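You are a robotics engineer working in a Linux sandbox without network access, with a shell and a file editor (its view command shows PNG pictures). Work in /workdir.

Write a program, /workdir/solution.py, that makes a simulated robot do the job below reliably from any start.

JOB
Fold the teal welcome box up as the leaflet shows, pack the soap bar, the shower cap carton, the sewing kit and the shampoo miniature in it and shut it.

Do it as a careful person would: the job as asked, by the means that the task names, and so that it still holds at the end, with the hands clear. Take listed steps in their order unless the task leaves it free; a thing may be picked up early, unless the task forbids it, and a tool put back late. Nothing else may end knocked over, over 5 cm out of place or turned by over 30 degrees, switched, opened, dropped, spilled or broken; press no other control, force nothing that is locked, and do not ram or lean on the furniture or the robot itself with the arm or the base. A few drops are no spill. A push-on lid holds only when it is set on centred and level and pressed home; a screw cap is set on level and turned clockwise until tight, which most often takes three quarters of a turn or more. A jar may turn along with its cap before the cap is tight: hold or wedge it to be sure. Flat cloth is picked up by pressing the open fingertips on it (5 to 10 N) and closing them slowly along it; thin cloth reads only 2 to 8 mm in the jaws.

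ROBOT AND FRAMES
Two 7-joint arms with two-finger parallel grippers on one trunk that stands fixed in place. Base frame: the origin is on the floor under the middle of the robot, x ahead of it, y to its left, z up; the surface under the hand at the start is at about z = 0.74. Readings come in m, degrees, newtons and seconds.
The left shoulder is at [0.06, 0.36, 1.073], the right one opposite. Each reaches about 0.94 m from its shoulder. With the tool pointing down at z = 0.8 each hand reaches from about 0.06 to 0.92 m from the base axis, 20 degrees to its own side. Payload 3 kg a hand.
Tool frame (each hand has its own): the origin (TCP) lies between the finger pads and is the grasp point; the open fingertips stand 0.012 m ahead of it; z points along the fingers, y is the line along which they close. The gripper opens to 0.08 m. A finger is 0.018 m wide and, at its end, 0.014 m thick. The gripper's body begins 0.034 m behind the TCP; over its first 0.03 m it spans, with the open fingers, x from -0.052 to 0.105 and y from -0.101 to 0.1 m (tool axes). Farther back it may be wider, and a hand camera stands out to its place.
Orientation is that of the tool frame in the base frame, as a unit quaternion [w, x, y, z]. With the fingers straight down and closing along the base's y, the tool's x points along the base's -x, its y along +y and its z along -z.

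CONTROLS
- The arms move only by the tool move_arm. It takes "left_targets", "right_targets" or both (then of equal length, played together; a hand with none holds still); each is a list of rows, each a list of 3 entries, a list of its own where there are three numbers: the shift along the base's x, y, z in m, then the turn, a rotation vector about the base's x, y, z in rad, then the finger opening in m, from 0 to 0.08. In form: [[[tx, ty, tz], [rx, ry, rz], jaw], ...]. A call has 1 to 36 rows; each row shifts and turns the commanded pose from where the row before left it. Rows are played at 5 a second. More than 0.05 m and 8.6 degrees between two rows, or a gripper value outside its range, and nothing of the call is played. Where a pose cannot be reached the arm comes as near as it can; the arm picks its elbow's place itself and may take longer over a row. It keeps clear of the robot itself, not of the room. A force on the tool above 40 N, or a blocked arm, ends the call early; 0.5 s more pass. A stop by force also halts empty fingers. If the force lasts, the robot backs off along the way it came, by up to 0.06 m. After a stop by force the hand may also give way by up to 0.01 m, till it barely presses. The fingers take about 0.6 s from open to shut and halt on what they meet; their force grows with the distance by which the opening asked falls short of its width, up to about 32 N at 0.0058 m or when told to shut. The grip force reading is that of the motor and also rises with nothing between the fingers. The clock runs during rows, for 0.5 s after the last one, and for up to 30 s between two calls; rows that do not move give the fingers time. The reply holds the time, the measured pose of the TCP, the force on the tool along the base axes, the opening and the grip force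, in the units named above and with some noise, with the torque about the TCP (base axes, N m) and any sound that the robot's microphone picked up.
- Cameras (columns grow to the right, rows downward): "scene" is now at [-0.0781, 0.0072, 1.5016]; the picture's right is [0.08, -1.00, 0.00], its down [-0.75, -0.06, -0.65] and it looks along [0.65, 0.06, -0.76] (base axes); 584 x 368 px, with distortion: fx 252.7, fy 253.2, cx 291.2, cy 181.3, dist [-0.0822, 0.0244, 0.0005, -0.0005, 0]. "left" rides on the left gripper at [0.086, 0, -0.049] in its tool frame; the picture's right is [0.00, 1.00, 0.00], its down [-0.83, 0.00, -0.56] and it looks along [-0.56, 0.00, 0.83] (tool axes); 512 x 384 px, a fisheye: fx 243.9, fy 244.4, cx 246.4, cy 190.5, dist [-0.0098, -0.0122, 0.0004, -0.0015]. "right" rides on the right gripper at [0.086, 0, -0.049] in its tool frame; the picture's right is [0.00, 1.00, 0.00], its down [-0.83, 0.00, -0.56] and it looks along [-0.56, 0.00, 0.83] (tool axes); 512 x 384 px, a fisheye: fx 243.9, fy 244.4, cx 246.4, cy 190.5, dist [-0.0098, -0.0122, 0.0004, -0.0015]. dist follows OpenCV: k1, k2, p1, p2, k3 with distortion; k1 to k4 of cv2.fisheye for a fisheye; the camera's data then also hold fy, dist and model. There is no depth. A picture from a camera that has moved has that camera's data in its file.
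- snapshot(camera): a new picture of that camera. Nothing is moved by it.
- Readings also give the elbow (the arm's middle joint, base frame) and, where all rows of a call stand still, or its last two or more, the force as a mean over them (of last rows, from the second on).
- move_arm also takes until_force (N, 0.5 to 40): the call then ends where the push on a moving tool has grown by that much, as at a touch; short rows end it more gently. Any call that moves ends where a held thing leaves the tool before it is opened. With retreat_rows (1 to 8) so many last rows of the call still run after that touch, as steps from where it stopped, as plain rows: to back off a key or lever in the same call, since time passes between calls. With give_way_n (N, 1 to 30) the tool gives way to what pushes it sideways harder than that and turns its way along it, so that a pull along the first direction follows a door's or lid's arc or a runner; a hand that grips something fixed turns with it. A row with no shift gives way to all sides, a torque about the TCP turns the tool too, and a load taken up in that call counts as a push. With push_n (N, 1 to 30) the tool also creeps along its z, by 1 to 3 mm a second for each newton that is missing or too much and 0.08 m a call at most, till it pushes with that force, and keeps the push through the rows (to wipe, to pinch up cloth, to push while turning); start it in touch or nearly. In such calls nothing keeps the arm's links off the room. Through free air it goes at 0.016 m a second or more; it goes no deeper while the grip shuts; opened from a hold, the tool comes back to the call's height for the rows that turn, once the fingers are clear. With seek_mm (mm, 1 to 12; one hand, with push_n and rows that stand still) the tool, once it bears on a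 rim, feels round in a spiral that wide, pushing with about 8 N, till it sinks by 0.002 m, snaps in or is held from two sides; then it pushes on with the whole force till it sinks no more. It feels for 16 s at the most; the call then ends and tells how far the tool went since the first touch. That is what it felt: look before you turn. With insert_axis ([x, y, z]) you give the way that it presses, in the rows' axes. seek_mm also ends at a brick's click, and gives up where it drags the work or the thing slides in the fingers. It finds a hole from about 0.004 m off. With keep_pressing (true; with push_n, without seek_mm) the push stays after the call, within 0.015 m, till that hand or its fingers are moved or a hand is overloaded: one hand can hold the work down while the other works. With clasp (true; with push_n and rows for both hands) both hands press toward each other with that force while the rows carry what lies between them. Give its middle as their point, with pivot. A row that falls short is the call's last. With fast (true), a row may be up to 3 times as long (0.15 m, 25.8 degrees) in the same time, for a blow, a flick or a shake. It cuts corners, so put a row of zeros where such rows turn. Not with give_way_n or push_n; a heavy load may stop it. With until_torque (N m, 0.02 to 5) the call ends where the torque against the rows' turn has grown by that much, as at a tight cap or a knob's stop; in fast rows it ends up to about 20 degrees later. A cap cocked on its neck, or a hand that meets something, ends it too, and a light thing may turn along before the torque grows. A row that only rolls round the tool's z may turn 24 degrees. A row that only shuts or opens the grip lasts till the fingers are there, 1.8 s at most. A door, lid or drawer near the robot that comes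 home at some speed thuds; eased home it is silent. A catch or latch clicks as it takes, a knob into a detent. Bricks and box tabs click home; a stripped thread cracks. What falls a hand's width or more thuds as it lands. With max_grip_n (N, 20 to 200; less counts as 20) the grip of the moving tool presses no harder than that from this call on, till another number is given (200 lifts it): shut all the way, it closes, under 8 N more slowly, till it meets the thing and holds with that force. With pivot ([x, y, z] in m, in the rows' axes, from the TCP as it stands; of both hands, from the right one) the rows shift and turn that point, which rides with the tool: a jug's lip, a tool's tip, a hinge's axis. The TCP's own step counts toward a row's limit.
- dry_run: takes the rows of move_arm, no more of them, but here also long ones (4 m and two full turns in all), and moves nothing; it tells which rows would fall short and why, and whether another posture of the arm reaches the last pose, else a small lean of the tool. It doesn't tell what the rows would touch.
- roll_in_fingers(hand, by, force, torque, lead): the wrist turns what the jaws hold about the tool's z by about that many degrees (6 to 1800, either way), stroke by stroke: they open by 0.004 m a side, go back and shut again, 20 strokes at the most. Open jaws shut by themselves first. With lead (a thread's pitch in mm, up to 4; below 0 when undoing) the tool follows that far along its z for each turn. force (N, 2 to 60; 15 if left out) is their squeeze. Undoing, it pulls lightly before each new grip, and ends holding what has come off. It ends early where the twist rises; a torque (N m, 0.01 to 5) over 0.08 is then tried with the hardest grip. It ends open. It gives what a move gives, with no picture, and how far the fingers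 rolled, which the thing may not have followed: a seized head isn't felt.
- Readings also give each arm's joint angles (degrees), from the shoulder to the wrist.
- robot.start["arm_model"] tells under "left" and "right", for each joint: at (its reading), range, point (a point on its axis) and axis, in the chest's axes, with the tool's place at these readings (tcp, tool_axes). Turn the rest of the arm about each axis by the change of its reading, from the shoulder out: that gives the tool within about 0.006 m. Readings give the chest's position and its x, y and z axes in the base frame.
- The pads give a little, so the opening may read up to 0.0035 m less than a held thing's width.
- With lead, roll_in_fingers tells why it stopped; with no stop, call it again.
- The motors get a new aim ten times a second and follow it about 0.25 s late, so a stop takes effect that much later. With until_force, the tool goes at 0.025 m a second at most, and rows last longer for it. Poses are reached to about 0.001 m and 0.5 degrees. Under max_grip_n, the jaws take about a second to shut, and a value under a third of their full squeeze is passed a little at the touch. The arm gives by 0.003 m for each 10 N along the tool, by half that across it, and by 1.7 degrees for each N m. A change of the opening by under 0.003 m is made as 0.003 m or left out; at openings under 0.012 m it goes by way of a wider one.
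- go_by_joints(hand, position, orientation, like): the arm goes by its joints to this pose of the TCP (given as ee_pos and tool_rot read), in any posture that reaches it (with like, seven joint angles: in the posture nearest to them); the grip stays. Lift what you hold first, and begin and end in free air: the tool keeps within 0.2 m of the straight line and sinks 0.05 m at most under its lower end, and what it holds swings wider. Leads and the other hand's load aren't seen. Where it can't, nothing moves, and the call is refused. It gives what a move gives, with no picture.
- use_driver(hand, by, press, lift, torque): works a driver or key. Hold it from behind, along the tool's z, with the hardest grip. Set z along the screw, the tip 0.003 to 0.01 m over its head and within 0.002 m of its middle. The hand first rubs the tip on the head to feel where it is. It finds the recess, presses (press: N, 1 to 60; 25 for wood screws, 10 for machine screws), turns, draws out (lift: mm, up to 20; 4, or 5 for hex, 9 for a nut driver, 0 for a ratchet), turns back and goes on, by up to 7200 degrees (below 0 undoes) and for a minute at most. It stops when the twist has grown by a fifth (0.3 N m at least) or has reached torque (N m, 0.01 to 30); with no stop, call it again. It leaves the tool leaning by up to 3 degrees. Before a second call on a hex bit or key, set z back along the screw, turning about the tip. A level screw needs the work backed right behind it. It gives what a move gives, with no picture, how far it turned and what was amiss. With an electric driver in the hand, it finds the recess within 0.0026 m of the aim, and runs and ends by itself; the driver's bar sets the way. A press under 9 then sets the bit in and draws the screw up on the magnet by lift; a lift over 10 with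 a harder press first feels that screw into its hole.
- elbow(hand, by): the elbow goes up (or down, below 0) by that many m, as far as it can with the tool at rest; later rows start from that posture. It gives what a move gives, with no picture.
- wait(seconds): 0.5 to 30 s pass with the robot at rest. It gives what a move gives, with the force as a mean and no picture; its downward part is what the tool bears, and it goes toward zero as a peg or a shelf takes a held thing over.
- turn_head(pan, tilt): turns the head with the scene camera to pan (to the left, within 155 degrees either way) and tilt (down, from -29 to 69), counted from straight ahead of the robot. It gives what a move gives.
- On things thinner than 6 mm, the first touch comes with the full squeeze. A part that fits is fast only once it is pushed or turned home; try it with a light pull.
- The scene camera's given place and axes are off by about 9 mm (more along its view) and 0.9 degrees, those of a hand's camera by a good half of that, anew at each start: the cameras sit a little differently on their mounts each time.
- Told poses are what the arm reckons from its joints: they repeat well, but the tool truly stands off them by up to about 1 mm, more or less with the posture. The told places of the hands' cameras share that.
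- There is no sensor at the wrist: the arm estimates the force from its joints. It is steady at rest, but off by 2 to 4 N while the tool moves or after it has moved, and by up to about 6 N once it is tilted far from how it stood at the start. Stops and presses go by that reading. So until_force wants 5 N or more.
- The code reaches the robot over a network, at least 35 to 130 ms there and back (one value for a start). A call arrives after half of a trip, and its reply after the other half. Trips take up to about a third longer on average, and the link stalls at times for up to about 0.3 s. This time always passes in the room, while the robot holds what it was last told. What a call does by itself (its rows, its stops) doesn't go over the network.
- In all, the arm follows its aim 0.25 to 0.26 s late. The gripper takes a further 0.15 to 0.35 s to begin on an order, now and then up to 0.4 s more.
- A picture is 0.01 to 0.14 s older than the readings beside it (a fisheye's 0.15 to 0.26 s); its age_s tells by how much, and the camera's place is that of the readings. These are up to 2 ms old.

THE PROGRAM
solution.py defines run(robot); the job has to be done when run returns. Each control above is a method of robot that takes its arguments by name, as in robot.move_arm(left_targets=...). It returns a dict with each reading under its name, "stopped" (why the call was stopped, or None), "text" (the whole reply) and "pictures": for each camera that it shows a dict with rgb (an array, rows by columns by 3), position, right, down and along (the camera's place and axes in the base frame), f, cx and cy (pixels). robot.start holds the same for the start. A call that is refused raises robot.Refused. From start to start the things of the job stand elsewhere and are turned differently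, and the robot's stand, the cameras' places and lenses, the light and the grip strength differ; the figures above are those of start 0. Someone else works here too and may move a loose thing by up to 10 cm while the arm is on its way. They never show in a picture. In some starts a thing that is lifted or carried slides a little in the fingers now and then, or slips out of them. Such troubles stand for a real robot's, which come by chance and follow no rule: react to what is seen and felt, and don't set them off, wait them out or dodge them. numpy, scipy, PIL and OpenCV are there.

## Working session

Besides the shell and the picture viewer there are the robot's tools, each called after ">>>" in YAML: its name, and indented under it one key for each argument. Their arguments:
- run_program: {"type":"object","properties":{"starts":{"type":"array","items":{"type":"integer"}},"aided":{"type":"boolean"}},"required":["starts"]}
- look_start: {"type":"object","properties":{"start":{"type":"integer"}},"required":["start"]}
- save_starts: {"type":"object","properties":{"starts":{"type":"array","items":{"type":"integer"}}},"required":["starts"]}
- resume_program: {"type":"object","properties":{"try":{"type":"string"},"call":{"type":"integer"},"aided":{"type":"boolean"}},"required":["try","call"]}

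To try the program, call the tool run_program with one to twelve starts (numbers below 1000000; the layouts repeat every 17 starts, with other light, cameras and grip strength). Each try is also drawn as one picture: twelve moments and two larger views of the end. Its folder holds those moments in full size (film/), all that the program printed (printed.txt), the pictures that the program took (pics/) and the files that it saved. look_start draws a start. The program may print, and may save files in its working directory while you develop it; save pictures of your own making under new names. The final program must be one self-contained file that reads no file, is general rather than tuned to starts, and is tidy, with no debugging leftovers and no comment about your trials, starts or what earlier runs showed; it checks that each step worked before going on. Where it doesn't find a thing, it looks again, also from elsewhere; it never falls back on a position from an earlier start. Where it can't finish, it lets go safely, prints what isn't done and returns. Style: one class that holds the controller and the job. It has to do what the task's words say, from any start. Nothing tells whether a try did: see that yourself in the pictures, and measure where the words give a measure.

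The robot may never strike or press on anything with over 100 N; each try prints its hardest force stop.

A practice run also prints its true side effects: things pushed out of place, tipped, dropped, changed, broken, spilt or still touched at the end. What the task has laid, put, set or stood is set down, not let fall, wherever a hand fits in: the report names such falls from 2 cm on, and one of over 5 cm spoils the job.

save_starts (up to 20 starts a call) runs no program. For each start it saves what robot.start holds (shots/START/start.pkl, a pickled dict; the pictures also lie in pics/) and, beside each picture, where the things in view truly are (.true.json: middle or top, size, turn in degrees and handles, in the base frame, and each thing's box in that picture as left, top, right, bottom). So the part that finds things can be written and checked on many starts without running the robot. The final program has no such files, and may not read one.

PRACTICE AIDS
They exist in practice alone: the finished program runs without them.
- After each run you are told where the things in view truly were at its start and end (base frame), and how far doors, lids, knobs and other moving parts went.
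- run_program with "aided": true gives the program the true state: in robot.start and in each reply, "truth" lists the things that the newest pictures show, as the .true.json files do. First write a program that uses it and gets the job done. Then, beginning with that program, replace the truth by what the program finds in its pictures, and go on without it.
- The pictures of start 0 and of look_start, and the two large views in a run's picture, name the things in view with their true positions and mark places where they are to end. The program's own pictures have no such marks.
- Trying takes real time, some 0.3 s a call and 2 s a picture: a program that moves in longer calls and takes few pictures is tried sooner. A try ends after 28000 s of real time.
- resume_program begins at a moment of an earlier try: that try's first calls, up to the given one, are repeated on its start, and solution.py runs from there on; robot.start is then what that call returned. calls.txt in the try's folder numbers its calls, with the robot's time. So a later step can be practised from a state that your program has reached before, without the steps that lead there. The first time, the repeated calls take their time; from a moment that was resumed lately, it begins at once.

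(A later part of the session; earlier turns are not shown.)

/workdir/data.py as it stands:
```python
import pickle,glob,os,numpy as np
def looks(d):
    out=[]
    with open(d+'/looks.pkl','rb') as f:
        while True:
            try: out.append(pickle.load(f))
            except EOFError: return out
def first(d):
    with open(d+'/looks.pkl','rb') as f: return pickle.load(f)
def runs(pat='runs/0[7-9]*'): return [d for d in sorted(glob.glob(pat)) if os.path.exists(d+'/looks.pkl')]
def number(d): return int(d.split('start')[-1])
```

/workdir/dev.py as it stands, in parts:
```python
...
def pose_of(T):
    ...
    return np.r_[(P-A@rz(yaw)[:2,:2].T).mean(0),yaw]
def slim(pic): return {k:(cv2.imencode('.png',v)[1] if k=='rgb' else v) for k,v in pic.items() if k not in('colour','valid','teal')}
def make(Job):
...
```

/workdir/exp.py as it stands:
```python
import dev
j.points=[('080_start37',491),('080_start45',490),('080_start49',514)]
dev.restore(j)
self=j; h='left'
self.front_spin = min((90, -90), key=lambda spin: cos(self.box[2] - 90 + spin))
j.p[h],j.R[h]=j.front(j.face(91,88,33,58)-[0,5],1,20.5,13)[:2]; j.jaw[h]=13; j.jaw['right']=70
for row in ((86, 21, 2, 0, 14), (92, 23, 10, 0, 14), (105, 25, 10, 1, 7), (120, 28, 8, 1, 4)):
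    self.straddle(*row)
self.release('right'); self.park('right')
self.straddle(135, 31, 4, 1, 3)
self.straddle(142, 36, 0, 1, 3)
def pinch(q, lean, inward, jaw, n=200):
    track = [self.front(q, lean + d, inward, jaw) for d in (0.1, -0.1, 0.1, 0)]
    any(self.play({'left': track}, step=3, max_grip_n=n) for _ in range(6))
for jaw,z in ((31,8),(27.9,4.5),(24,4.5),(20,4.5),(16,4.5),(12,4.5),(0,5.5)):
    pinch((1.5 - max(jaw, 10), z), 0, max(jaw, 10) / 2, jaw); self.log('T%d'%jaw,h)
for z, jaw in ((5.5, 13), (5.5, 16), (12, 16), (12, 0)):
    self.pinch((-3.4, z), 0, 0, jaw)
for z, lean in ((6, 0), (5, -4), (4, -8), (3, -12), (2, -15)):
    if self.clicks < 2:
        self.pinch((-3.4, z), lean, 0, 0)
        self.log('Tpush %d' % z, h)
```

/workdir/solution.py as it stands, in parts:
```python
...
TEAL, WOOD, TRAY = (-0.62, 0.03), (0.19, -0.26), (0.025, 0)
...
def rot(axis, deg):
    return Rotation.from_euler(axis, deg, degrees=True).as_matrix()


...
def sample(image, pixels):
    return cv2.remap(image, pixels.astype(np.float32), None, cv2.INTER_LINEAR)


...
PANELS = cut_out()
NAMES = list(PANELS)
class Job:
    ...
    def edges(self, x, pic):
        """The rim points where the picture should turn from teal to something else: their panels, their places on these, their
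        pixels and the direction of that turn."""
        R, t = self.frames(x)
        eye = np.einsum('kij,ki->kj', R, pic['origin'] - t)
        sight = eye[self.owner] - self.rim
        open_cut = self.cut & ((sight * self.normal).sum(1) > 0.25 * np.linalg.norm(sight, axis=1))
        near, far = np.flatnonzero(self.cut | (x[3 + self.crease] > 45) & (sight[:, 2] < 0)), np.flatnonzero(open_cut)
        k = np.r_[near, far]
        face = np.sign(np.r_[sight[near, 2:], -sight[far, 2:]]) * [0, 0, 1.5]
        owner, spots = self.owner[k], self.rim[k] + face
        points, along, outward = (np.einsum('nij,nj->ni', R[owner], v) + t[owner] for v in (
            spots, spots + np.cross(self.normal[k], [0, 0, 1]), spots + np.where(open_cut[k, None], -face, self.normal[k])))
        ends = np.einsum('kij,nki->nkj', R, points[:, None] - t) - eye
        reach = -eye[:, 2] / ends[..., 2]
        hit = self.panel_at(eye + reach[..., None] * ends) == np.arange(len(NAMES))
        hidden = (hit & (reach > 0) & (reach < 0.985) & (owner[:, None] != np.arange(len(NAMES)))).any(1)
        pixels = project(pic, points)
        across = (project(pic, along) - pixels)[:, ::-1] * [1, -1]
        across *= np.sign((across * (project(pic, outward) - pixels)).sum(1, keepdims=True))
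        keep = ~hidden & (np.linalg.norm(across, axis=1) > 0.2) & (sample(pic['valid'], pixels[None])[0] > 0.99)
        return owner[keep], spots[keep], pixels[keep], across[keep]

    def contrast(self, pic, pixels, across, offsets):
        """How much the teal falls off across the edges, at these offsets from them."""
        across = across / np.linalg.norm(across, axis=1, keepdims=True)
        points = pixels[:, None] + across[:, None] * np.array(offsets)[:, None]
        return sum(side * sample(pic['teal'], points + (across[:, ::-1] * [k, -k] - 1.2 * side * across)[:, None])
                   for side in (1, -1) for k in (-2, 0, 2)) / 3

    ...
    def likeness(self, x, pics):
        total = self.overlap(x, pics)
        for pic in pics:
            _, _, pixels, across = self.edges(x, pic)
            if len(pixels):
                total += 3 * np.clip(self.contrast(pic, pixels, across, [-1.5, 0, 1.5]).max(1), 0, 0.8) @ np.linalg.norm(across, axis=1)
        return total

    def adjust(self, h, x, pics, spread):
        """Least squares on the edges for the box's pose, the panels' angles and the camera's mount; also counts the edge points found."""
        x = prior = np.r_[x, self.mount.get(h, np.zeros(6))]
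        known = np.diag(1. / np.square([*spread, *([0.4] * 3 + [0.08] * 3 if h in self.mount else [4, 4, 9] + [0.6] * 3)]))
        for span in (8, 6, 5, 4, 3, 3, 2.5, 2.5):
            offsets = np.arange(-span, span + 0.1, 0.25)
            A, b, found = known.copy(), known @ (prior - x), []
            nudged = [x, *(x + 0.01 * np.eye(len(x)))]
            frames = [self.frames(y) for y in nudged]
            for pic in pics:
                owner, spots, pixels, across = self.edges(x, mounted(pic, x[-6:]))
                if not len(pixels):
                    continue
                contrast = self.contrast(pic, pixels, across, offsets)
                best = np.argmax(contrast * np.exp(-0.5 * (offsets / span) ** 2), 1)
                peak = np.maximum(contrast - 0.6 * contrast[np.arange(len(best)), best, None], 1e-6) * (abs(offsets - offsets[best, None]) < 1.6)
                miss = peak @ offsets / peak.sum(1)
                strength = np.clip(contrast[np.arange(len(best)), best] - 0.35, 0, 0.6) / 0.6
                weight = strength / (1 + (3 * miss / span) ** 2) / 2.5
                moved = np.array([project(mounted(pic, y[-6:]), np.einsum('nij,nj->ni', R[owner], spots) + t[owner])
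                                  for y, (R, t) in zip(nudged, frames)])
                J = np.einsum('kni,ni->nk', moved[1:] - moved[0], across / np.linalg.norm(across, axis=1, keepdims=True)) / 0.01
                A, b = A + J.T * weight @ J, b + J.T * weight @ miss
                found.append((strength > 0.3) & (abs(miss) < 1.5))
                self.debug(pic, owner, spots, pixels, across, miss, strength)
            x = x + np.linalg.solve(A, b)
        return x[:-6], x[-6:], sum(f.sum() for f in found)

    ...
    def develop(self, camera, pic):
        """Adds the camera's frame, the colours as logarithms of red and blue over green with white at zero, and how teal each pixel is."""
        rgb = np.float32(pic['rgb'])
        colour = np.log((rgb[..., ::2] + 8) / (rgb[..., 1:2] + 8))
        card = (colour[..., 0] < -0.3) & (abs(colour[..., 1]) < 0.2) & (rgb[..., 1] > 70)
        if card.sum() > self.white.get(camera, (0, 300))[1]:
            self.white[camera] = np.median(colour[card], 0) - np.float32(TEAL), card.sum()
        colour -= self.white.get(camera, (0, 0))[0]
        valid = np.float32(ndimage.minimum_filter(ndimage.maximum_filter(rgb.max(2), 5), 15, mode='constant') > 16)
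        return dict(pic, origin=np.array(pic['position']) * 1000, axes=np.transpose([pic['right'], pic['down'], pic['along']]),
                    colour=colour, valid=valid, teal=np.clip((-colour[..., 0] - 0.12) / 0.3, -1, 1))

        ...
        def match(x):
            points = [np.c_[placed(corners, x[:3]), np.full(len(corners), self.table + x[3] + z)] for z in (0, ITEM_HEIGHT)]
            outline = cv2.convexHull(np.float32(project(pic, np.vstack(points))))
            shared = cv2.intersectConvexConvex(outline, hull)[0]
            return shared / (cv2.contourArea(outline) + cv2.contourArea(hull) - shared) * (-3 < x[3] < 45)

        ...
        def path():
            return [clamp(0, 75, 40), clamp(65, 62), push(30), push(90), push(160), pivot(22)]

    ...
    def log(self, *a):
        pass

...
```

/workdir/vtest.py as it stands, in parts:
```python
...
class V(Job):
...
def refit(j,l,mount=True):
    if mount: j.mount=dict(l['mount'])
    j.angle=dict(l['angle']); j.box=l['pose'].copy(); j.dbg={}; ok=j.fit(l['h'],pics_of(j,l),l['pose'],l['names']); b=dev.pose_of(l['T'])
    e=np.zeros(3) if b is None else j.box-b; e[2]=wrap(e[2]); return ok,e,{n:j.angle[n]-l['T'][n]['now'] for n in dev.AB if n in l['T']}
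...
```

```bash
cd /workdir
cat /tmp/kink.py; cat /tmp/resid.py; nproc; free -g | head -2
```

```text
import sys; sys.path.insert(0,'/workdir')
from vtest import *
for d in data.runs('runs/080*'):
    L=[l for l in data.looks(d) if l['kind']=='fit']; j=V(R); out=''
    for l in L:
        if l['h']=='left' and not l['mount'].get('left',np.zeros(0)).size: refit(j,l); m=j.mount['left']
    for l in [l for l in L if l['names']==('wall top',) and 'wall top' in l['T']][:2]:
        l['mount']['left']=m; out+=' | %.1f:'%l['T']['wall top']['now']
        for pics in (l['pics'],l['pics'][:1],l['pics'][1:]):
            ok,e,err=refit(j,dict(l,pics=pics)); out+=' %.1f'%err['wall top']
            if len(pics)==2: out+='(FW%.1f IW%.1f y%.1f)'%(j.angle['front wall'],j.angle['inner wall'],(rot('z',-j.box[2])[:2,:2]@e[:2])[1])
    print(d[9:],out)
import sys; sys.path.insert(0,'/workdir')
from vtest import *
import collections
acc=collections.defaultdict(list)
mode=sys.argv[1]
for d in data.runs('runs/080*'):
    L=[l for l in data.looks(d) if l['kind']=='fit']; j=V(R)
    for l in L:
        n=l['names']
        if not {'flat':l is L[0],'left':len(l['pics'])==3 and l is not L[0],'ears':len(n)==2 and 'front ear' in n[0],'closed':not n and l['angle']['inner wall']>90 and l['h']=='right'}[mode]: continue
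        ok,e,err=refit(j,l)
        if mode!='flat': print(d[9:],e,' '.join('%s%.1f'%(dev.AB[k],v) for k,v in err.items() if abs(v)>.9),j.mount[l['h']])
        for pic,owner,spots,px,ac,miss,st in j.dbg.values():
            scale=np.linalg.norm(ac,axis=1)
            for o,p,m,s,k in zip(owner,spots,miss,st,scale):
                if s>.5 and abs(m)<2.4 and k>.7:
                    i=np.argmin(np.linalg.norm(j.rim[:,:2]-p[:2],axis=1)+100*(j.owner!=o)); nrm=j.normal[i]
                    acc[(NAMES[o].replace('left ','').replace('right ',''),int(round(np.degrees(np.arctan2(nrm[1],abs(nrm[0]))))),'T' if p[2]>0 else 'B','' if j.cut[i] else 'crease')].append(m/k)
for k in sorted(acc):
    if len(acc[k])>60: print(k,len(acc[k]),'%.2f'%np.median(acc[k]),end='; ')
2
               total        used        free      shared  buff/cache   available
Mem:               3           0           3           0           0           3
```

```bash
cd /workdir; time python /tmp/kink.py; python vtest.py 080_start37 20 -d; python - <<'E'
import cv2
im=cv2.imread('/tmp/a.png'); print(im.shape)
E
```

```text
start34  | 7.1: -2.4(FW0.1 IW-0.3 y0.6) -3.5 0.1 | 12.7: -2.5(FW0.1 IW-0.3 y1.1) -3.5 -1.0
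start35  | 7.2: -3.0(FW0.2 IW-0.2 y0.8) -2.3 -1.1 | 13.6: -2.4(FW0.3 IW-0.2 y-0.2) -2.6 -0.9
start37  | 7.2: -2.6(FW0.1 IW-0.3 y0.9) -3.2 0.5 | 13.3: -3.0(FW0.2 IW-0.3 y1.8) -3.2 -0.2
start38  | 6.8: -2.8(FW0.2 IW-0.3 y-0.2) -3.3 0.0 | 13.3: -2.9(FW0.3 IW-0.3 y-0.0) -3.6 -0.5
start39  | 1.6: -3.5(FW0.2 IW-0.2 y0.6) -3.1 -1.7 | 7.0: -3.3(FW0.3 IW-0.2 y0.9) -3.8 -1.1
start40  | 6.3: 1.4(FW0.0 IW-0.3 y0.6) 1.3 3.0 | 17.1: 7.0(FW0.1 IW-0.3 y1.0) 6.5 7.7
start41  | 7.8: -2.9(FW0.1 IW-0.2 y0.2) -3.0 -0.2 | 13.8: -2.5(FW0.2 IW-0.2 y0.0) -3.4 -0.8
start45  | 6.8: -2.1(FW-0.1 IW-0.2 y0.6) -2.5 -0.2 | 10.9: -1.6(FW0.1 IW-0.2 y0.9) -2.2 0.6
start46  | 7.1: -2.7(FW0.5 IW-0.2 y0.5) -3.3 -1.4 | 13.1: -3.0(FW0.6 IW-0.2 y0.3) -4.0 -2.0
start47  | 6.9: -2.9(FW0.3 IW-0.3 y1.3) -4.1 0.5 | 13.0: -3.0(FW0.4 IW-0.3 y0.8) -4.4 0.4
start49  | 6.9: -2.9(FW-0.0 IW-0.4 y1.6) -2.6 -0.4 | 11.2: -2.0(FW0.1 IW-0.4 y1.2) -2.1 0.5
start50  | 6.8: -1.9(FW0.0 IW-0.2 y0.2) -3.0 -0.3 | 13.3: -1.3(FW0.1 IW-0.2 y0.3) -2.5 -0.0
20 left ('wall top',) True (np.int64(571), array([0.1, 0. ])) [-0.6 -1.2 -0.2] rbe=85.6/84.5 WT=4.4/7.2 [ 2.5  0.7 -3.5 -0.6  0.3 -0.1]
(768, 2048, 3)
real	0m30.063s
user	0m29.116s
sys	0m0.260s
```

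View /tmp/a.png

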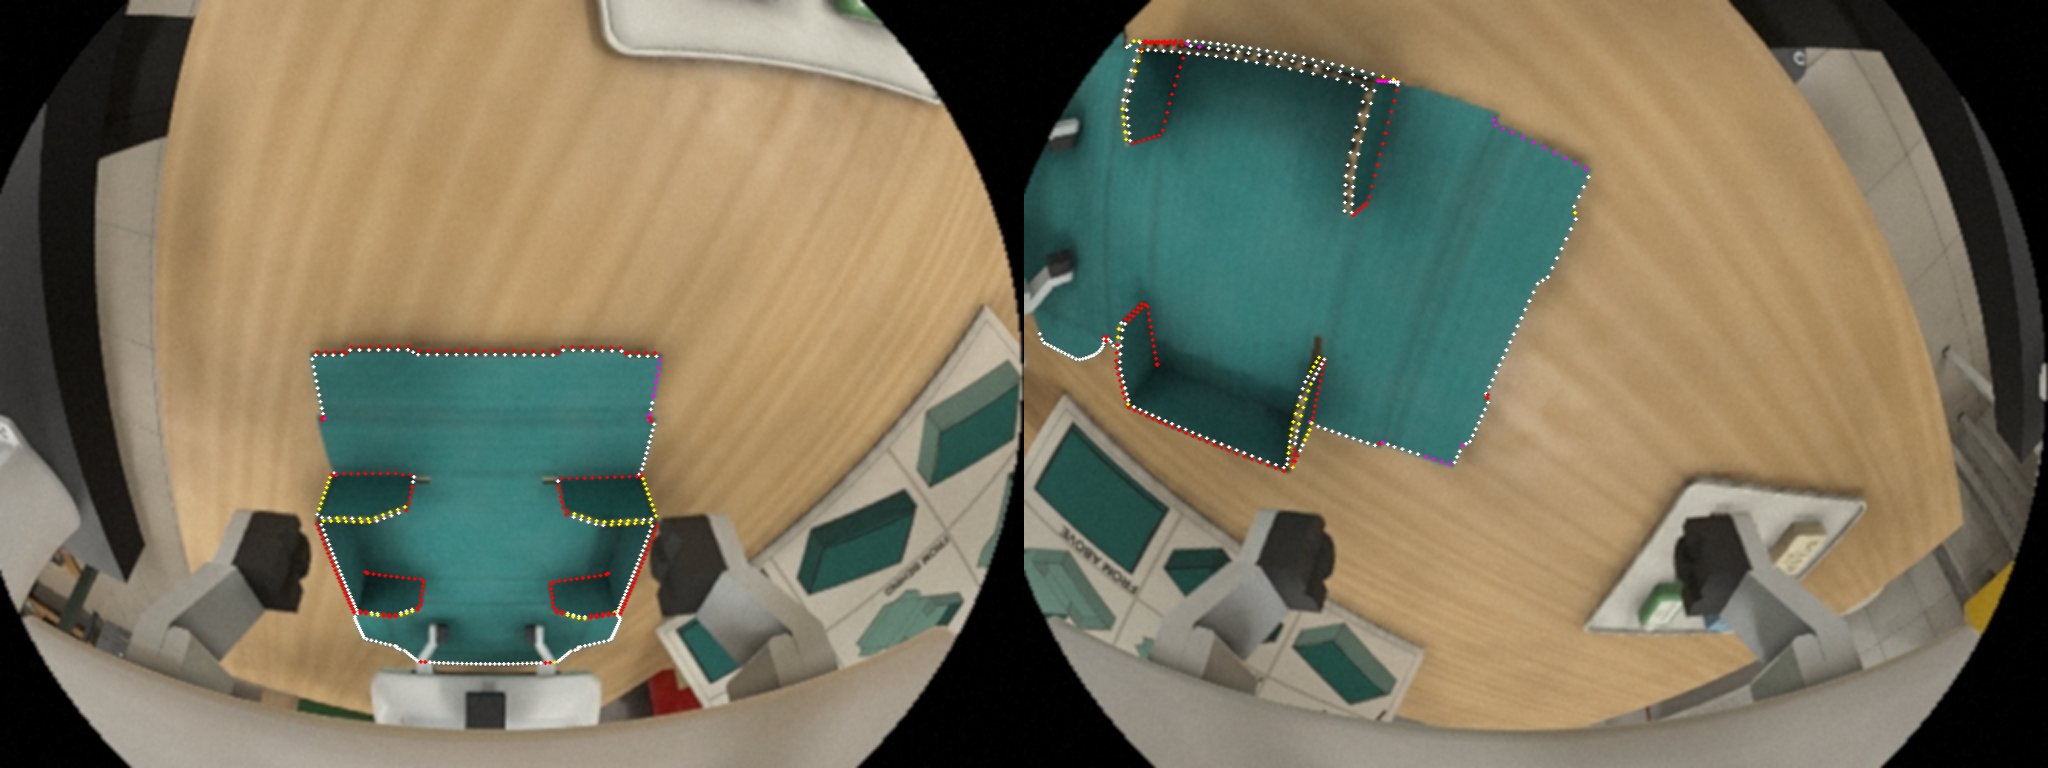

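```bash
cd /workdir; cp solution.py sol_v2.py; python - <<'E'
s=open('solution.py').read()
s=s.replace('''    def contrast(self, pic, pixels, across, offsets):
        """How much the teal falls off across the edges, at these offsets from them."""''','''    def contrast(self, image, pixels, across, offsets):
        """How much the image falls off across the edges, at these offsets from them."""''')
s=s.replace("side * sample(pic['teal'], points + (across","side * sample(image, points + (across")
s=s.replace("self.contrast(pic, pixels, across, [-1.5, 0, 1.5])","self.contrast(pic['teal'], pixels, across, [-1.5, 0, 1.5])")
s=s.replace('''                contrast = self.contrast(pic, pixels, across, offsets)
                best = np.argmax(contrast * np.exp(-0.5 * (offsets / span) ** 2), 1)
                peak = np.maximum(contrast - 0.6 * contrast[np.arange(len(best)), best, None], 1e-6) * (abs(offsets - offsets[best, None]) < 1.6)
''','''                contrast, fine = (self.contrast(pic[kind], pixels, across, offsets) for kind in ('teal', 'dye'))
                best = np.argmax(contrast * np.exp(-0.5 * (offsets / span) ** 2), 1)
                near = abs(offsets - offsets[best, None]) < 2.1
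                peak = np.maximum(fine - 0.6 * (fine * near).max(1, keepdims=True), 1e-6) * near
''')
s=s.replace('''colour=colour, valid=valid, teal=np.clip((-colour[..., 0] - 0.12) / 0.3, -1, 1))''','''colour=colour, valid=valid, teal=np.clip((-colour[..., 0] - 0.12) / 0.3, -1, 1),
                    dye=(rgb[..., 1] + 8) * (1 - np.exp(colour[..., 0] - WOOD[0])))''')
open('solution.py','w').write(s)
d=open('dev.py').read().replace("('colour','valid','teal')","('colour','valid','teal','dye')"); open('dev.py','w').write(d)
E
python /tmp/kink.py
```

```text
start34  | 7.1: -1.4(FW0.1 IW-0.3 y0.7) -2.9 0.4 | 12.7: -1.6(FW0.1 IW-0.3 y1.1) -3.1 -0.6
start35  | 7.2: -2.7(FW0.2 IW-0.2 y1.0) -2.1 -0.8 | 13.6: -1.9(FW0.3 IW-0.2 y-0.1) -2.3 -0.6
start37  | 7.2: -2.1(FW0.1 IW-0.3 y1.0) -2.4 0.7 | 13.3: -2.4(FW0.2 IW-0.3 y1.9) -2.8 0.1
start38  | 6.8: -2.3(FW0.2 IW-0.3 y0.0) -2.3 0.4 | 13.3: -2.4(FW0.3 IW-0.3 y0.2) -3.2 0.1
start39  | 1.6: -2.6(FW0.2 IW-0.2 y0.9) -1.9 -1.5 | 7.0: -2.6(FW0.3 IW-0.2 y1.1) -3.5 -0.9
start40  | 6.3: 2.0(FW0.0 IW-0.3 y0.8) 2.0 3.2 | 17.1: 7.3(FW0.1 IW-0.3 y1.2) 6.2 8.6
start41  | 7.8: -2.2(FW0.1 IW-0.2 y0.4) -2.5 0.0 | 13.8: -1.6(FW0.2 IW-0.2 y0.1) -3.3 -0.2
start45  | 6.8: -1.2(FW-0.1 IW-0.2 y0.7) -1.7 -0.0 | 10.9: -0.9(FW0.1 IW-0.2 y1.0) -1.8 0.8
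start46  | 7.1: -1.9(FW0.5 IW-0.2 y0.5) -2.5 -1.6 | 13.1: -2.5(FW0.6 IW-0.2 y0.4) -3.8 -1.8
start47  | 6.9: -2.2(FW0.3 IW-0.3 y1.4) -4.0 -0.4 | 13.0: -2.6(FW0.4 IW-0.3 y0.8) -4.6 -0.5
start49  | 6.9: -2.2(FW-0.0 IW-0.4 y1.7) -1.7 -0.4 | 11.2: -1.6(FW0.1 IW-0.4 y1.3) -1.8 0.4
start50  | 6.8: -1.2(FW0.0 IW-0.2 y0.3) -1.7 -0.1 | 13.3: -0.6(FW0.1 IW-0.2 y0.3) -1.9 0.1
```

```bash
cd /workdir; python - <<'E'
import data,cv2,numpy as np
L=data.looks('runs/080_start37')
ims=[]
for i in (20,22):
    im=cv2.imdecode(L[i]['pics'][0]['rgb'],1)[:,:,::-1]
    ims.append(cv2.resize(im[160:275,145:260],None,fx=6,fy=6,interpolation=cv2.INTER_NEAREST))
    print(im[168:184,230][:,::-1].tolist())
cv2.imwrite('/tmp/a.png',np.hstack(ims))
E
```

```text
[[149, 122, 85], [142, 117, 82], [130, 107, 74], [120, 98, 67], [114, 93, 65], [110, 89, 63], [102, 83, 59], [91, 77, 56], [77, 77, 58], [71, 89, 77], [68, 106, 99], [66, 117, 111], [58, 114, 108], [58, 113, 108], [57, 113, 108], [58, 115, 111]]
[[136, 111, 76], [133, 109, 75], [133, 108, 75], [128, 104, 72], [122, 99, 69], [117, 94, 65], [113, 91, 63], [108, 87, 60], [101, 81, 57], [95, 77, 53], [89, 72, 49], [82, 66, 47], [74, 60, 43], [63, 52, 34], [60, 47, 31], [66, 52, 34]]
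```

View /tmp/a.png

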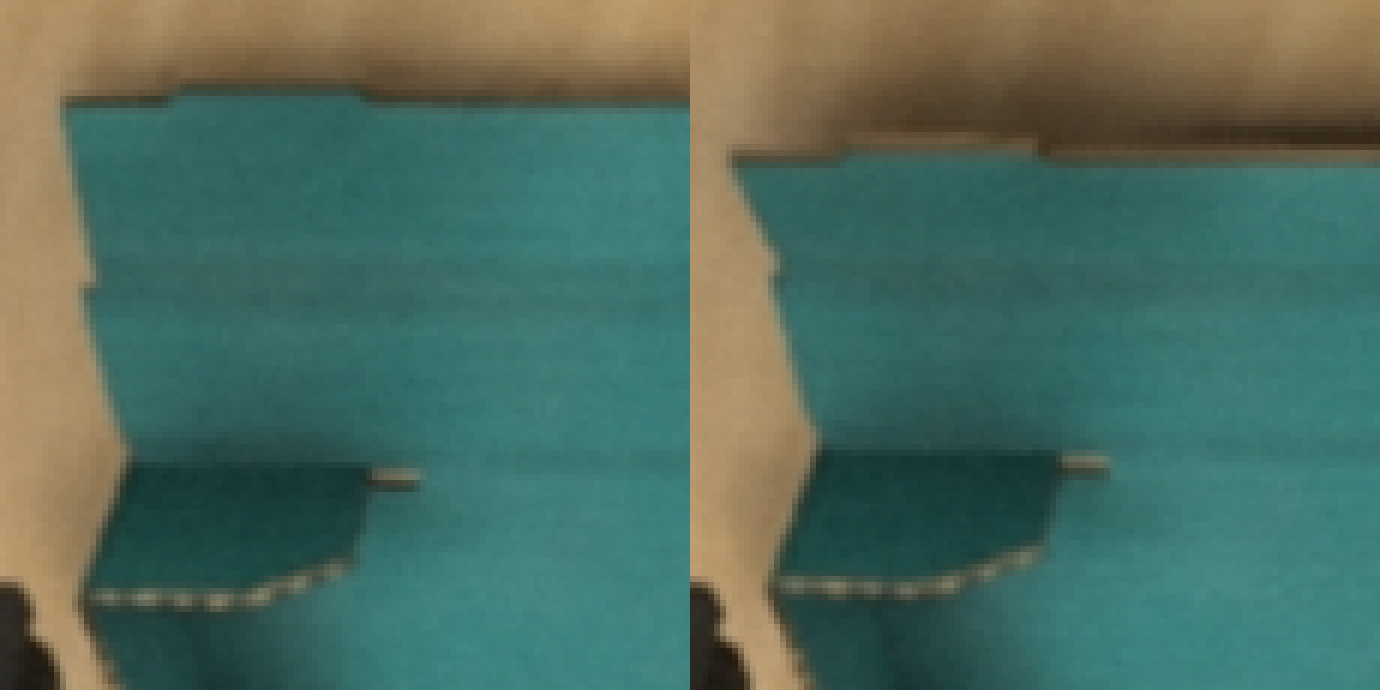

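```bash
cd /workdir; cat > /tmp/evalall.py <<'E'
import sys; sys.path.insert(0,'/workdir')
from vtest import *
import collections
acc=collections.defaultdict(list)
pat=sys.argv[1] if len(sys.argv)>1 else 'runs/080*'
for d in data.runs(pat):
    L=[l for l in data.looks(d) if l['kind']=='fit']; j=V(R); M={}
    for l in L[:24]:
        n=l['names']
        if len(l['pics'])<2 or any(k not in l['T'] for k in n): continue
        l['mount']=dict(M); ok,e,err=refit(j,l); M=dict(j.mount)
        if not ok: print('NO',d,n); continue
        e[:2]=rot('z',-j.box[2])[:2,:2]@e[:2]
        for k,v in zip('xya',e): acc[l['h'][0]+' '+k].append(v)
        for k in n:
            a=l['T'][k]['now']; acc[dev.AB[k][-2:].upper().replace('LS','S').replace('RS','S').replace('LW','W').replace('RW','W')+('<16' if a<16 else '<60' if a<60 else '')].append(err[k])
print('; '.join('%s n%d %.1f±%.1f[%.1f,%.1f]'%(k,len(v),np.median(v),np.std(v),min(v),max(v)) for k,v in sorted(acc.items())))
E
time python /tmp/evalall.py
sed -i 's/face = np.sign(np.r_\[sight\[near, 2:\], -sight\[far, 2:\]\]) \* \[0, 0, 1.5\]/face = np.sign(np.r_[sight[near, 2:], -sight[far, 2:]]) * [0, 0, 1] * (1.5 - 0.6 * open_cut[k, None])/' solution.py; python /tmp/evalall.py
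```

```text
AP<16 n8 -0.6±0.5[-1.3,0.3]; AP<60 n3 -1.3±0.2[-1.4,-0.9]; BE n24 1.1±0.4[0.4,2.3]; FE n24 0.2±0.9[-1.2,2.0]; FW<60 n19 0.8±12.2[-2.8,54.5]; S n52 0.1±0.5[-1.2,1.2]; S<16 n28 0.3±0.5[-0.7,1.4]; S<60 n31 -0.4±0.5[-0.9,1.2]; W n15 0.7±0.4[-0.1,1.5]; W<16 n18 -0.2±0.6[-1.4,0.7]; W<60 n3 -0.3±0.5[-0.8,0.5]; WT<16 n29 -1.9±1.1[-2.7,2.0]; WT<60 n26 -0.5±19.7[-54.6,31.5]; l a n112 0.1±0.5[-0.7,1.2]; l x n112 -0.2±1.2[-2.9,2.5]; l y n112 1.0±2.6[-25.0,3.8]; r a n166 0.0±0.4[-1.0,0.6]; r x n166 -0.0±1.0[-3.7,2.0]; r y n166 0.8±0.8[-1.1,3.7]
AP<16 n8 0.4±0.4[-0.1,1.4]; AP<60 n3 -0.7±0.6[-1.6,-0.0]; BE n24 1.8±1.3[-1.0,4.0]; FE n24 0.8±2.3[-2.9,6.5]; FW<60 n19 1.8±11.9[-3.1,53.8]; S n52 0.7±0.5[-0.4,1.8]; S<16 n28 0.5±0.6[-0.8,1.8]; S<60 n31 0.2±0.6[-1.3,1.9]; W n15 0.8±0.5[-0.1,1.7]; W<16 n18 0.2±0.6[-0.9,1.2]; W<60 n3 0.3±0.3[0.1,0.9]; WT<16 n29 -0.8±1.0[-1.6,3.1]; WT<60 n26 -1.1±23.3[-61.0,31.5]; l a n112 -0.1±0.5[-0.8,1.0]; l x n112 -0.2±1.1[-2.8,2.7]; l y n112 1.0±2.6[-24.7,4.1]; r a n166 0.0±0.4[-0.9,0.7]; r x n166 -0.1±1.0[-3.7,2.1]; r y n166 0.8±0.8[-1.1,3.8]
real	3m35.369s
user	3m35.370s
sys	0m0.152s
```

```bash
cd /workdir; for d in runs/080*; do echo "## ${d:9}"; sed -n '/== roll/,/ up L/p' $d/log.txt | grep -E " L[0-9]+ |stopped in" | sed -E 's/ l 2 ok [0-9]+ [0-9]+\/[0-9]+//; s/\[[^]]*\]//; s/ \(left hand\)//; s/; the commanded.*//; s/\(the readings.*//' | cut -c1-100 | head -9; done 2>/dev/null | grep -v "^$" | head -90; ls runs | grep 079 | head -3; sed -n '/wall top/,+12p' runs/079_start19/log.txt | head -30 | cut -c1-160
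```

```text
## start34
#308 L15 517,-191,201  WT=4/7 10 9 8 7 6 14 13 10 7 
#335 L16 517,-192,200  WT=10/13 11 9 7 7 4 10 8 6 13 
   ! #348 stopped in row 2: the held thing left the tool
#355 L17 520,-196,200  WT=12/14 3 1 12 10 
   ! #375 stopped in row 2: the force on the tool passed its limit at 40 N 
#382 L18 524,-203,200  WT=20/? 1 10 8 5 3 6 
#417 L19 524,-204,200  FW=29/28 WT=21/23  
## start35
#299 L14 542,-192,200  WT=4/7 10 9 8 7 6 14 12 10 7 
#326 L15 543,-192,200  WT=11/14 10 8 7 6 13 10 8 5 10 
   ! #349 stopped in row 9: the force on the tool passed its limit at 40 N 
#356 L16 544,-194,200  WT=23/23 8 5 4 2 7 3 2 
#391 L17 544,-195,199  FW=26/26 WT=26/25  
## start37
#388 L20 509,-189,200  WT=4/7 7 6 6 12 11 10 9 7 6 
#415 L21 509,-190,200  WT=10/13 6 6 4 10 8 7 5 10 8 
#442 L22 509,-190,200  WT=24/24 2 9 7 6 4 2 10 
#477 L23 510,-191,200  FW=27/27 WT=25/25  
## start38
#287 L13 549,-187,200  WT=4/7 9 8 7 6 12 11 9 7 6 
#314 L14 549,-188,200  WT=10/13 8 7 6 12 10 8 6 11 9 
#344 L15 549,-189,200  WT=21/23 8 6 4 2 8 5 4 
#379 L16 549,-190,200  FW=25/25 WT=25/24  
## start39
#303 L14 529,-205,-160  WT=-2/2 10 9 7 6 16 14 12 9 0 
#330 L15 529,-206,-160  WT=3/7 10 9 8 6 5 15 12 10 7 
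#357 L16 529,-206,-160  WT=9/13 8 6 6 15 12 11 8 5 12 
   ! #366 stopped in row 3 (right hand): the force on the tool passed its limit at 40 N 
#373 L17 532,-210,-160  WT=13/15  
#408 L18 532,-211,-160  FW=30/30 WT=15/15  
## start40
#426 L20 523,-226,201  WT=7/6 10 8 8 6 5 14 12 10 8 
   ! #447 stopped in row 3: the force on the tool passed its limit at 41 N 
#454 L21 525,-228,201  WT=24/17 IW=-0/9 2 9 6 4 3 9 4 <<<
#489 L22 526,-231,-159  FW=27/29 WT=12/18  <<<
## start41
#340 L16 547,-210,201  WT=5/8 10 9 8 7 4 14 12 9 6 
#367 L17 548,-210,201  WT=11/14 10 8 7 5 12 10 9 5 9 
#397 L18 548,-212,201  WT=23/24 8 7 5 1 7 4 2 
#432 L19 548,-213,201  FW=27/26 WT=25/25  
## start45
#309 L15 534,-191,-158  WT=4/7 7 6 6 6 15 14 11 10 8 
#336 L16 534,-191,-158  WT=9/11 8 7 7 5 15 12 11 9 7 
   ! #346 stopped in row 2: the held thing left the tool
#353 L17 534,-193,-158  WT=12/13 6 
   ! #365 stopped in row 2: the held thing left the tool
#372 L18 537,-198,-159  WT=12/12 2 6 4 
   ! #381 stopped in row 3: the force on the tool passed its limit at 40 N 
#389 L19 543,-213,-158  WT=11/?  
   ! #403 stopped in row 2: the held thing left the tool
## start46
#351 L17 540,-191,-160  WT=4/7 9 8 8 7 5 13 11 9 7 
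#378 L18 540,-191,-160  WT=10/13 7 6 5 14 12 10 7 4 11 
#408 L19 541,-191,-160  WT=22/24 8 6 5 2 6 3 2 
#443 L20 541,-192,-160  FW=25/24 WT=25/26  
## start47
#312 L15 522,-204,200  WT=3/7 9 9 8 7 6 13 11 9 7 
#339 L16 523,-204,200  WT=9/13 10 9 7 6 13 11 8 6 11 
#366 L17 523,-206,200  WT=19/21 1 9 6 4 2 8 5 
#401 L18 523,-207,200  FW=27/27 WT=23/23  
## start49
#345 L17 532,-196,200  WT=4/7 8 7 6 6 14 13 11 8 7 
#372 L18 532,-196,200  WT=9/11 7 7 6 4 13 12 9 8 5 
   ! #386 stopped in row 2: the held thing left the tool
#394 L19 537,-207,200  WT=9/? 3 2 7 8 6 
   ! #404 stopped in row 2: the held thing left the tool
#412 L20 541,-216,200  WT=11/? 3 
   ! #428 stopped in row 2: the held thing left the tool
#436 L21 550,-242,199  WT=9/? 2 10 8 10 5 4 4 
#464 L22 551,-244,199  WT=18/? 6 4 3 10 7 5 4 
## start50
#307 L15 506,-178,199  WT=5/7 9 7 7 6 14 13 11 10 8 
#334 L16 506,-178,199  WT=12/13 8 8 6 5 11 9 7 6 12 
#363 L17 506,-179,199  WT=21/22 7 5 4 1 6 4 
#399 L18 506,-179,199  FW=27/25 WT=23/25  
079_start17
079_start19
079_start20
```

```bash
cd /workdir; python - <<'E'
s=open('solution.py').read()
s=s.replace("* [0, 0, 1] * (1.5 - 0.6 * open_cut[k, None])","* [0, 0, 1.5]")
s=s.replace("owner, spots = self.owner[k], self.rim[k] + face","owner, spots = self.owner[k], self.rim[k] + face + 0.5 * open_cut[k, None] * self.normal[k]")
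open('solution.py','w').write(s)
E
sed -i 's/for l in L\[:24\]:/for l in L[:24]:\n        if l["angle"]["inner wall"]>90 and l["names"][:1]==("front wall",): break/' /tmp/evalall.py; python /tmp/evalall.py
```

```text
AP<16 n8 0.2±0.5[-0.6,1.3]; AP<60 n3 -1.1±1.0[-2.9,-0.4]; BE n24 1.1±0.4[0.3,2.0]; FE n24 -0.1±1.0[-2.0,1.6]; FW<60 n12 -0.3±0.9[-2.6,1.2]; S n52 0.0±0.6[-1.7,1.1]; S<16 n28 0.4±0.5[-0.8,1.6]; S<60 n31 -0.2±0.5[-0.8,1.2]; W n15 0.6±0.4[-0.3,1.2]; W<16 n18 0.3±0.6[-0.8,1.7]; W<60 n3 0.6±0.6[0.0,1.5]; WT<16 n29 -1.0±1.1[-1.7,3.0]; WT<60 n19 0.4±2.4[-5.3,8.0]; l a n105 0.0±0.5[-0.7,1.1]; l x n105 -0.2±1.1[-2.4,2.6]; l y n105 1.0±0.8[-1.0,3.9]; r a n166 0.0±0.4[-1.0,0.7]; r x n166 -0.1±1.0[-3.7,2.2]; r y n166 0.8±0.8[-1.7,3.8]
```

```bash
cd /workdir; cat > /tmp/ybias.py <<'E'
import sys; sys.path.insert(0,'/workdir')
from vtest import *
import collections
acc=collections.defaultdict(list); piv=collections.defaultdict(list)
for d in data.runs('runs/080*'):
    for l in data.looks(d):
        if l['kind']!='fit': continue
        T=l['T']; b=dev.pose_of(T)
        if b is None or '' not in T: continue
        for n in T:
            if n in dev.AB and ('pivot' in T[n]) and PANELS[n][0]=='base' or n=='': piv[n].append(rot('z',-b[2])[:2,:2]@(np.array(T[n].get('pivot',T[n]['centre'])[:2])*1000-b[:2]))
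    out=[]
    for line in open(d+'/log.txt'):
        import re
        m=re.match(r'#\d+ L\d+ (\w) (\d) ok \S+ \S+ (\S+) \[([^]]*)\] ?(\w*)',line)
        if m:
            e=np.array(m[4].split(),float); yaw=float(m[3].split(',')[2]); y=(rot('z',-yaw)[:2,:2]@e[:2])[1]; acc[m[1]+m[5][-2:]].append(y)
            if m[5]=='FW' and not out: out.append(y)
    print(d[9:],np.round(out,1),end='; ')
print(); print({k:(len(v),round(float(np.median(v)),1)) for k,v in acc.items()})
for k,v in piv.items(): print(k,np.mean(v,0),np.std(v,0))
print(T[''])
E
python /tmp/ybias.py
```

```text
start34 [2.2]; start35 [0.9]; start37 [2.1]; start38 [0.3]; start39 [1.6]; start40 [3.1]; start41 [1.2]; start45 [1.9]; start46 [0.4]; start47 [2.3]; start49 [1.7]; start50 [0.5]; 
{'r': (21, 0.8), 'rRS': (58, 0.8), 'l': (29, 0.9), 'lLS': (22, 1.0), 'rLS': (28, 0.8), 'rbe': (12, 0.3), 'lfe': (12, 0.6), 'lWT': (104, 0.6), 'lFW': (21, 1.4), 'rWT': (56, 0.3), 'lbe': (9, 0.1), 'rAP': (11, 1.2), 'rrw': (2, 2.5), 'lIW': (3, 1.3), 'lBW': (2, 0.6), 'lRS': (3, 1.0)}
 [ 0. -0.] [0.2 0.2]
back wall [ 0.  59.1] [0.2 0.3]
left side [-96.5  -0. ] [0.2 0.2]
right side [96.5 -0. ] [0.3 0.2]
front wall [  0.  -59.1] [0.2 0.3]
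{'name': 'teal welcome box', 'centre': [0.504, -0.163, 0.741], 'size': [0.193, 0.118, 0.003], 'yaw': -162.0, 'tilt': 0, 'foot_top_z': [0.74, 0.743]}
```

```bash
cd /workdir; cat > /tmp/resid2.py <<'E'
import sys; sys.path.insert(0,'/workdir')
from vtest import *
import collections
acc=collections.defaultdict(list)
for d in data.runs('runs/080*'):
    L=[l for l in data.looks(d) if l['kind']=='fit']; j=V(R); l=L[0]
    ok,e,err=refit(j,l); b=dev.pose_of(l['T'])
    for pic,owner,spots,px,ac,miss,st in j.dbg.values():
        scale=np.linalg.norm(ac,axis=1)
        for o,p,m,s,k in zip(owner,spots,miss,st,scale):
            if s>.5 and abs(m)<2.4 and k>.5:
                i=np.argmin(np.linalg.norm(j.rim[:,:2]-p[:2],axis=1)+100*(j.owner!=o)); nrm=j.normal[i]
                shift=(rot('z',-b[2])[:2,:2]@e[:2])@nrm[:2]
                acc[(NAMES[o].replace('left ','').replace('right ',''),int(round(np.degrees(np.arctan2(nrm[1],abs(nrm[0]))))),int(round(j.rim[i,1])) if abs(nrm[1])>.99 else 0)].append(m/k+shift)
for k in sorted(acc):
    if len(acc[k])>60: print(k,len(acc[k]),'%.2f'%np.median(acc[k]),end='; ')
E
python /tmp/resid2.py; python - <<'E'
import json
T=json.load(open('/workdir/shots/7/pics/000_scene.true.json'))
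T=T if isinstance(T,list) else list(T.values())[0]
for t in T: print(t['name'][-14:],t.get('size'),end=' | ')
E
```

```text
('back ear', 0, 0) 1516 -0.96; ('back ear', 27, 0) 360 0.20; ('back ear', 90, 103) 459 0.24; ('back wall', 0, 0) 622 -0.72; ('front ear', -90, -110) 312 -0.51; ('front ear', -27, 0) 188 -0.05; ('front ear', 0, 0) 303 -0.04; ('front wall', -90, -100) 61 0.19; ('inner wall', -90, -149) 463 -0.83; ('inner wall', -90, -146) 767 -0.51; ('inner wall', -4, 0) 275 0.19; ('lid', 0, 0) 229 -0.42; ('lid', 90, 208) 72 -0.01; ('lid flap', 21, 0) 491 0.32; ('lid flap', 90, 240) 1034 0.84; ('lid wing', -75, 0) 143 -0.82; ('lid wing', -55, 0) 140 -0.84; ('lid wing', -43, 0) 132 -0.53; ('lid wing', -33, 0) 203 -0.23; ('lid wing', -28, 0) 199 -0.37; ('lid wing', 0, 0) 720 0.01; ('lid wing', 68, 0) 503 0.73; ('side', 0, 0) 1334 -0.26; ('wall top', 0, 0) 76 0.36; Traceback (most recent call last):
  File "<stdin>", line 4, in <module>
TypeError: 'float' object is not iterable
```

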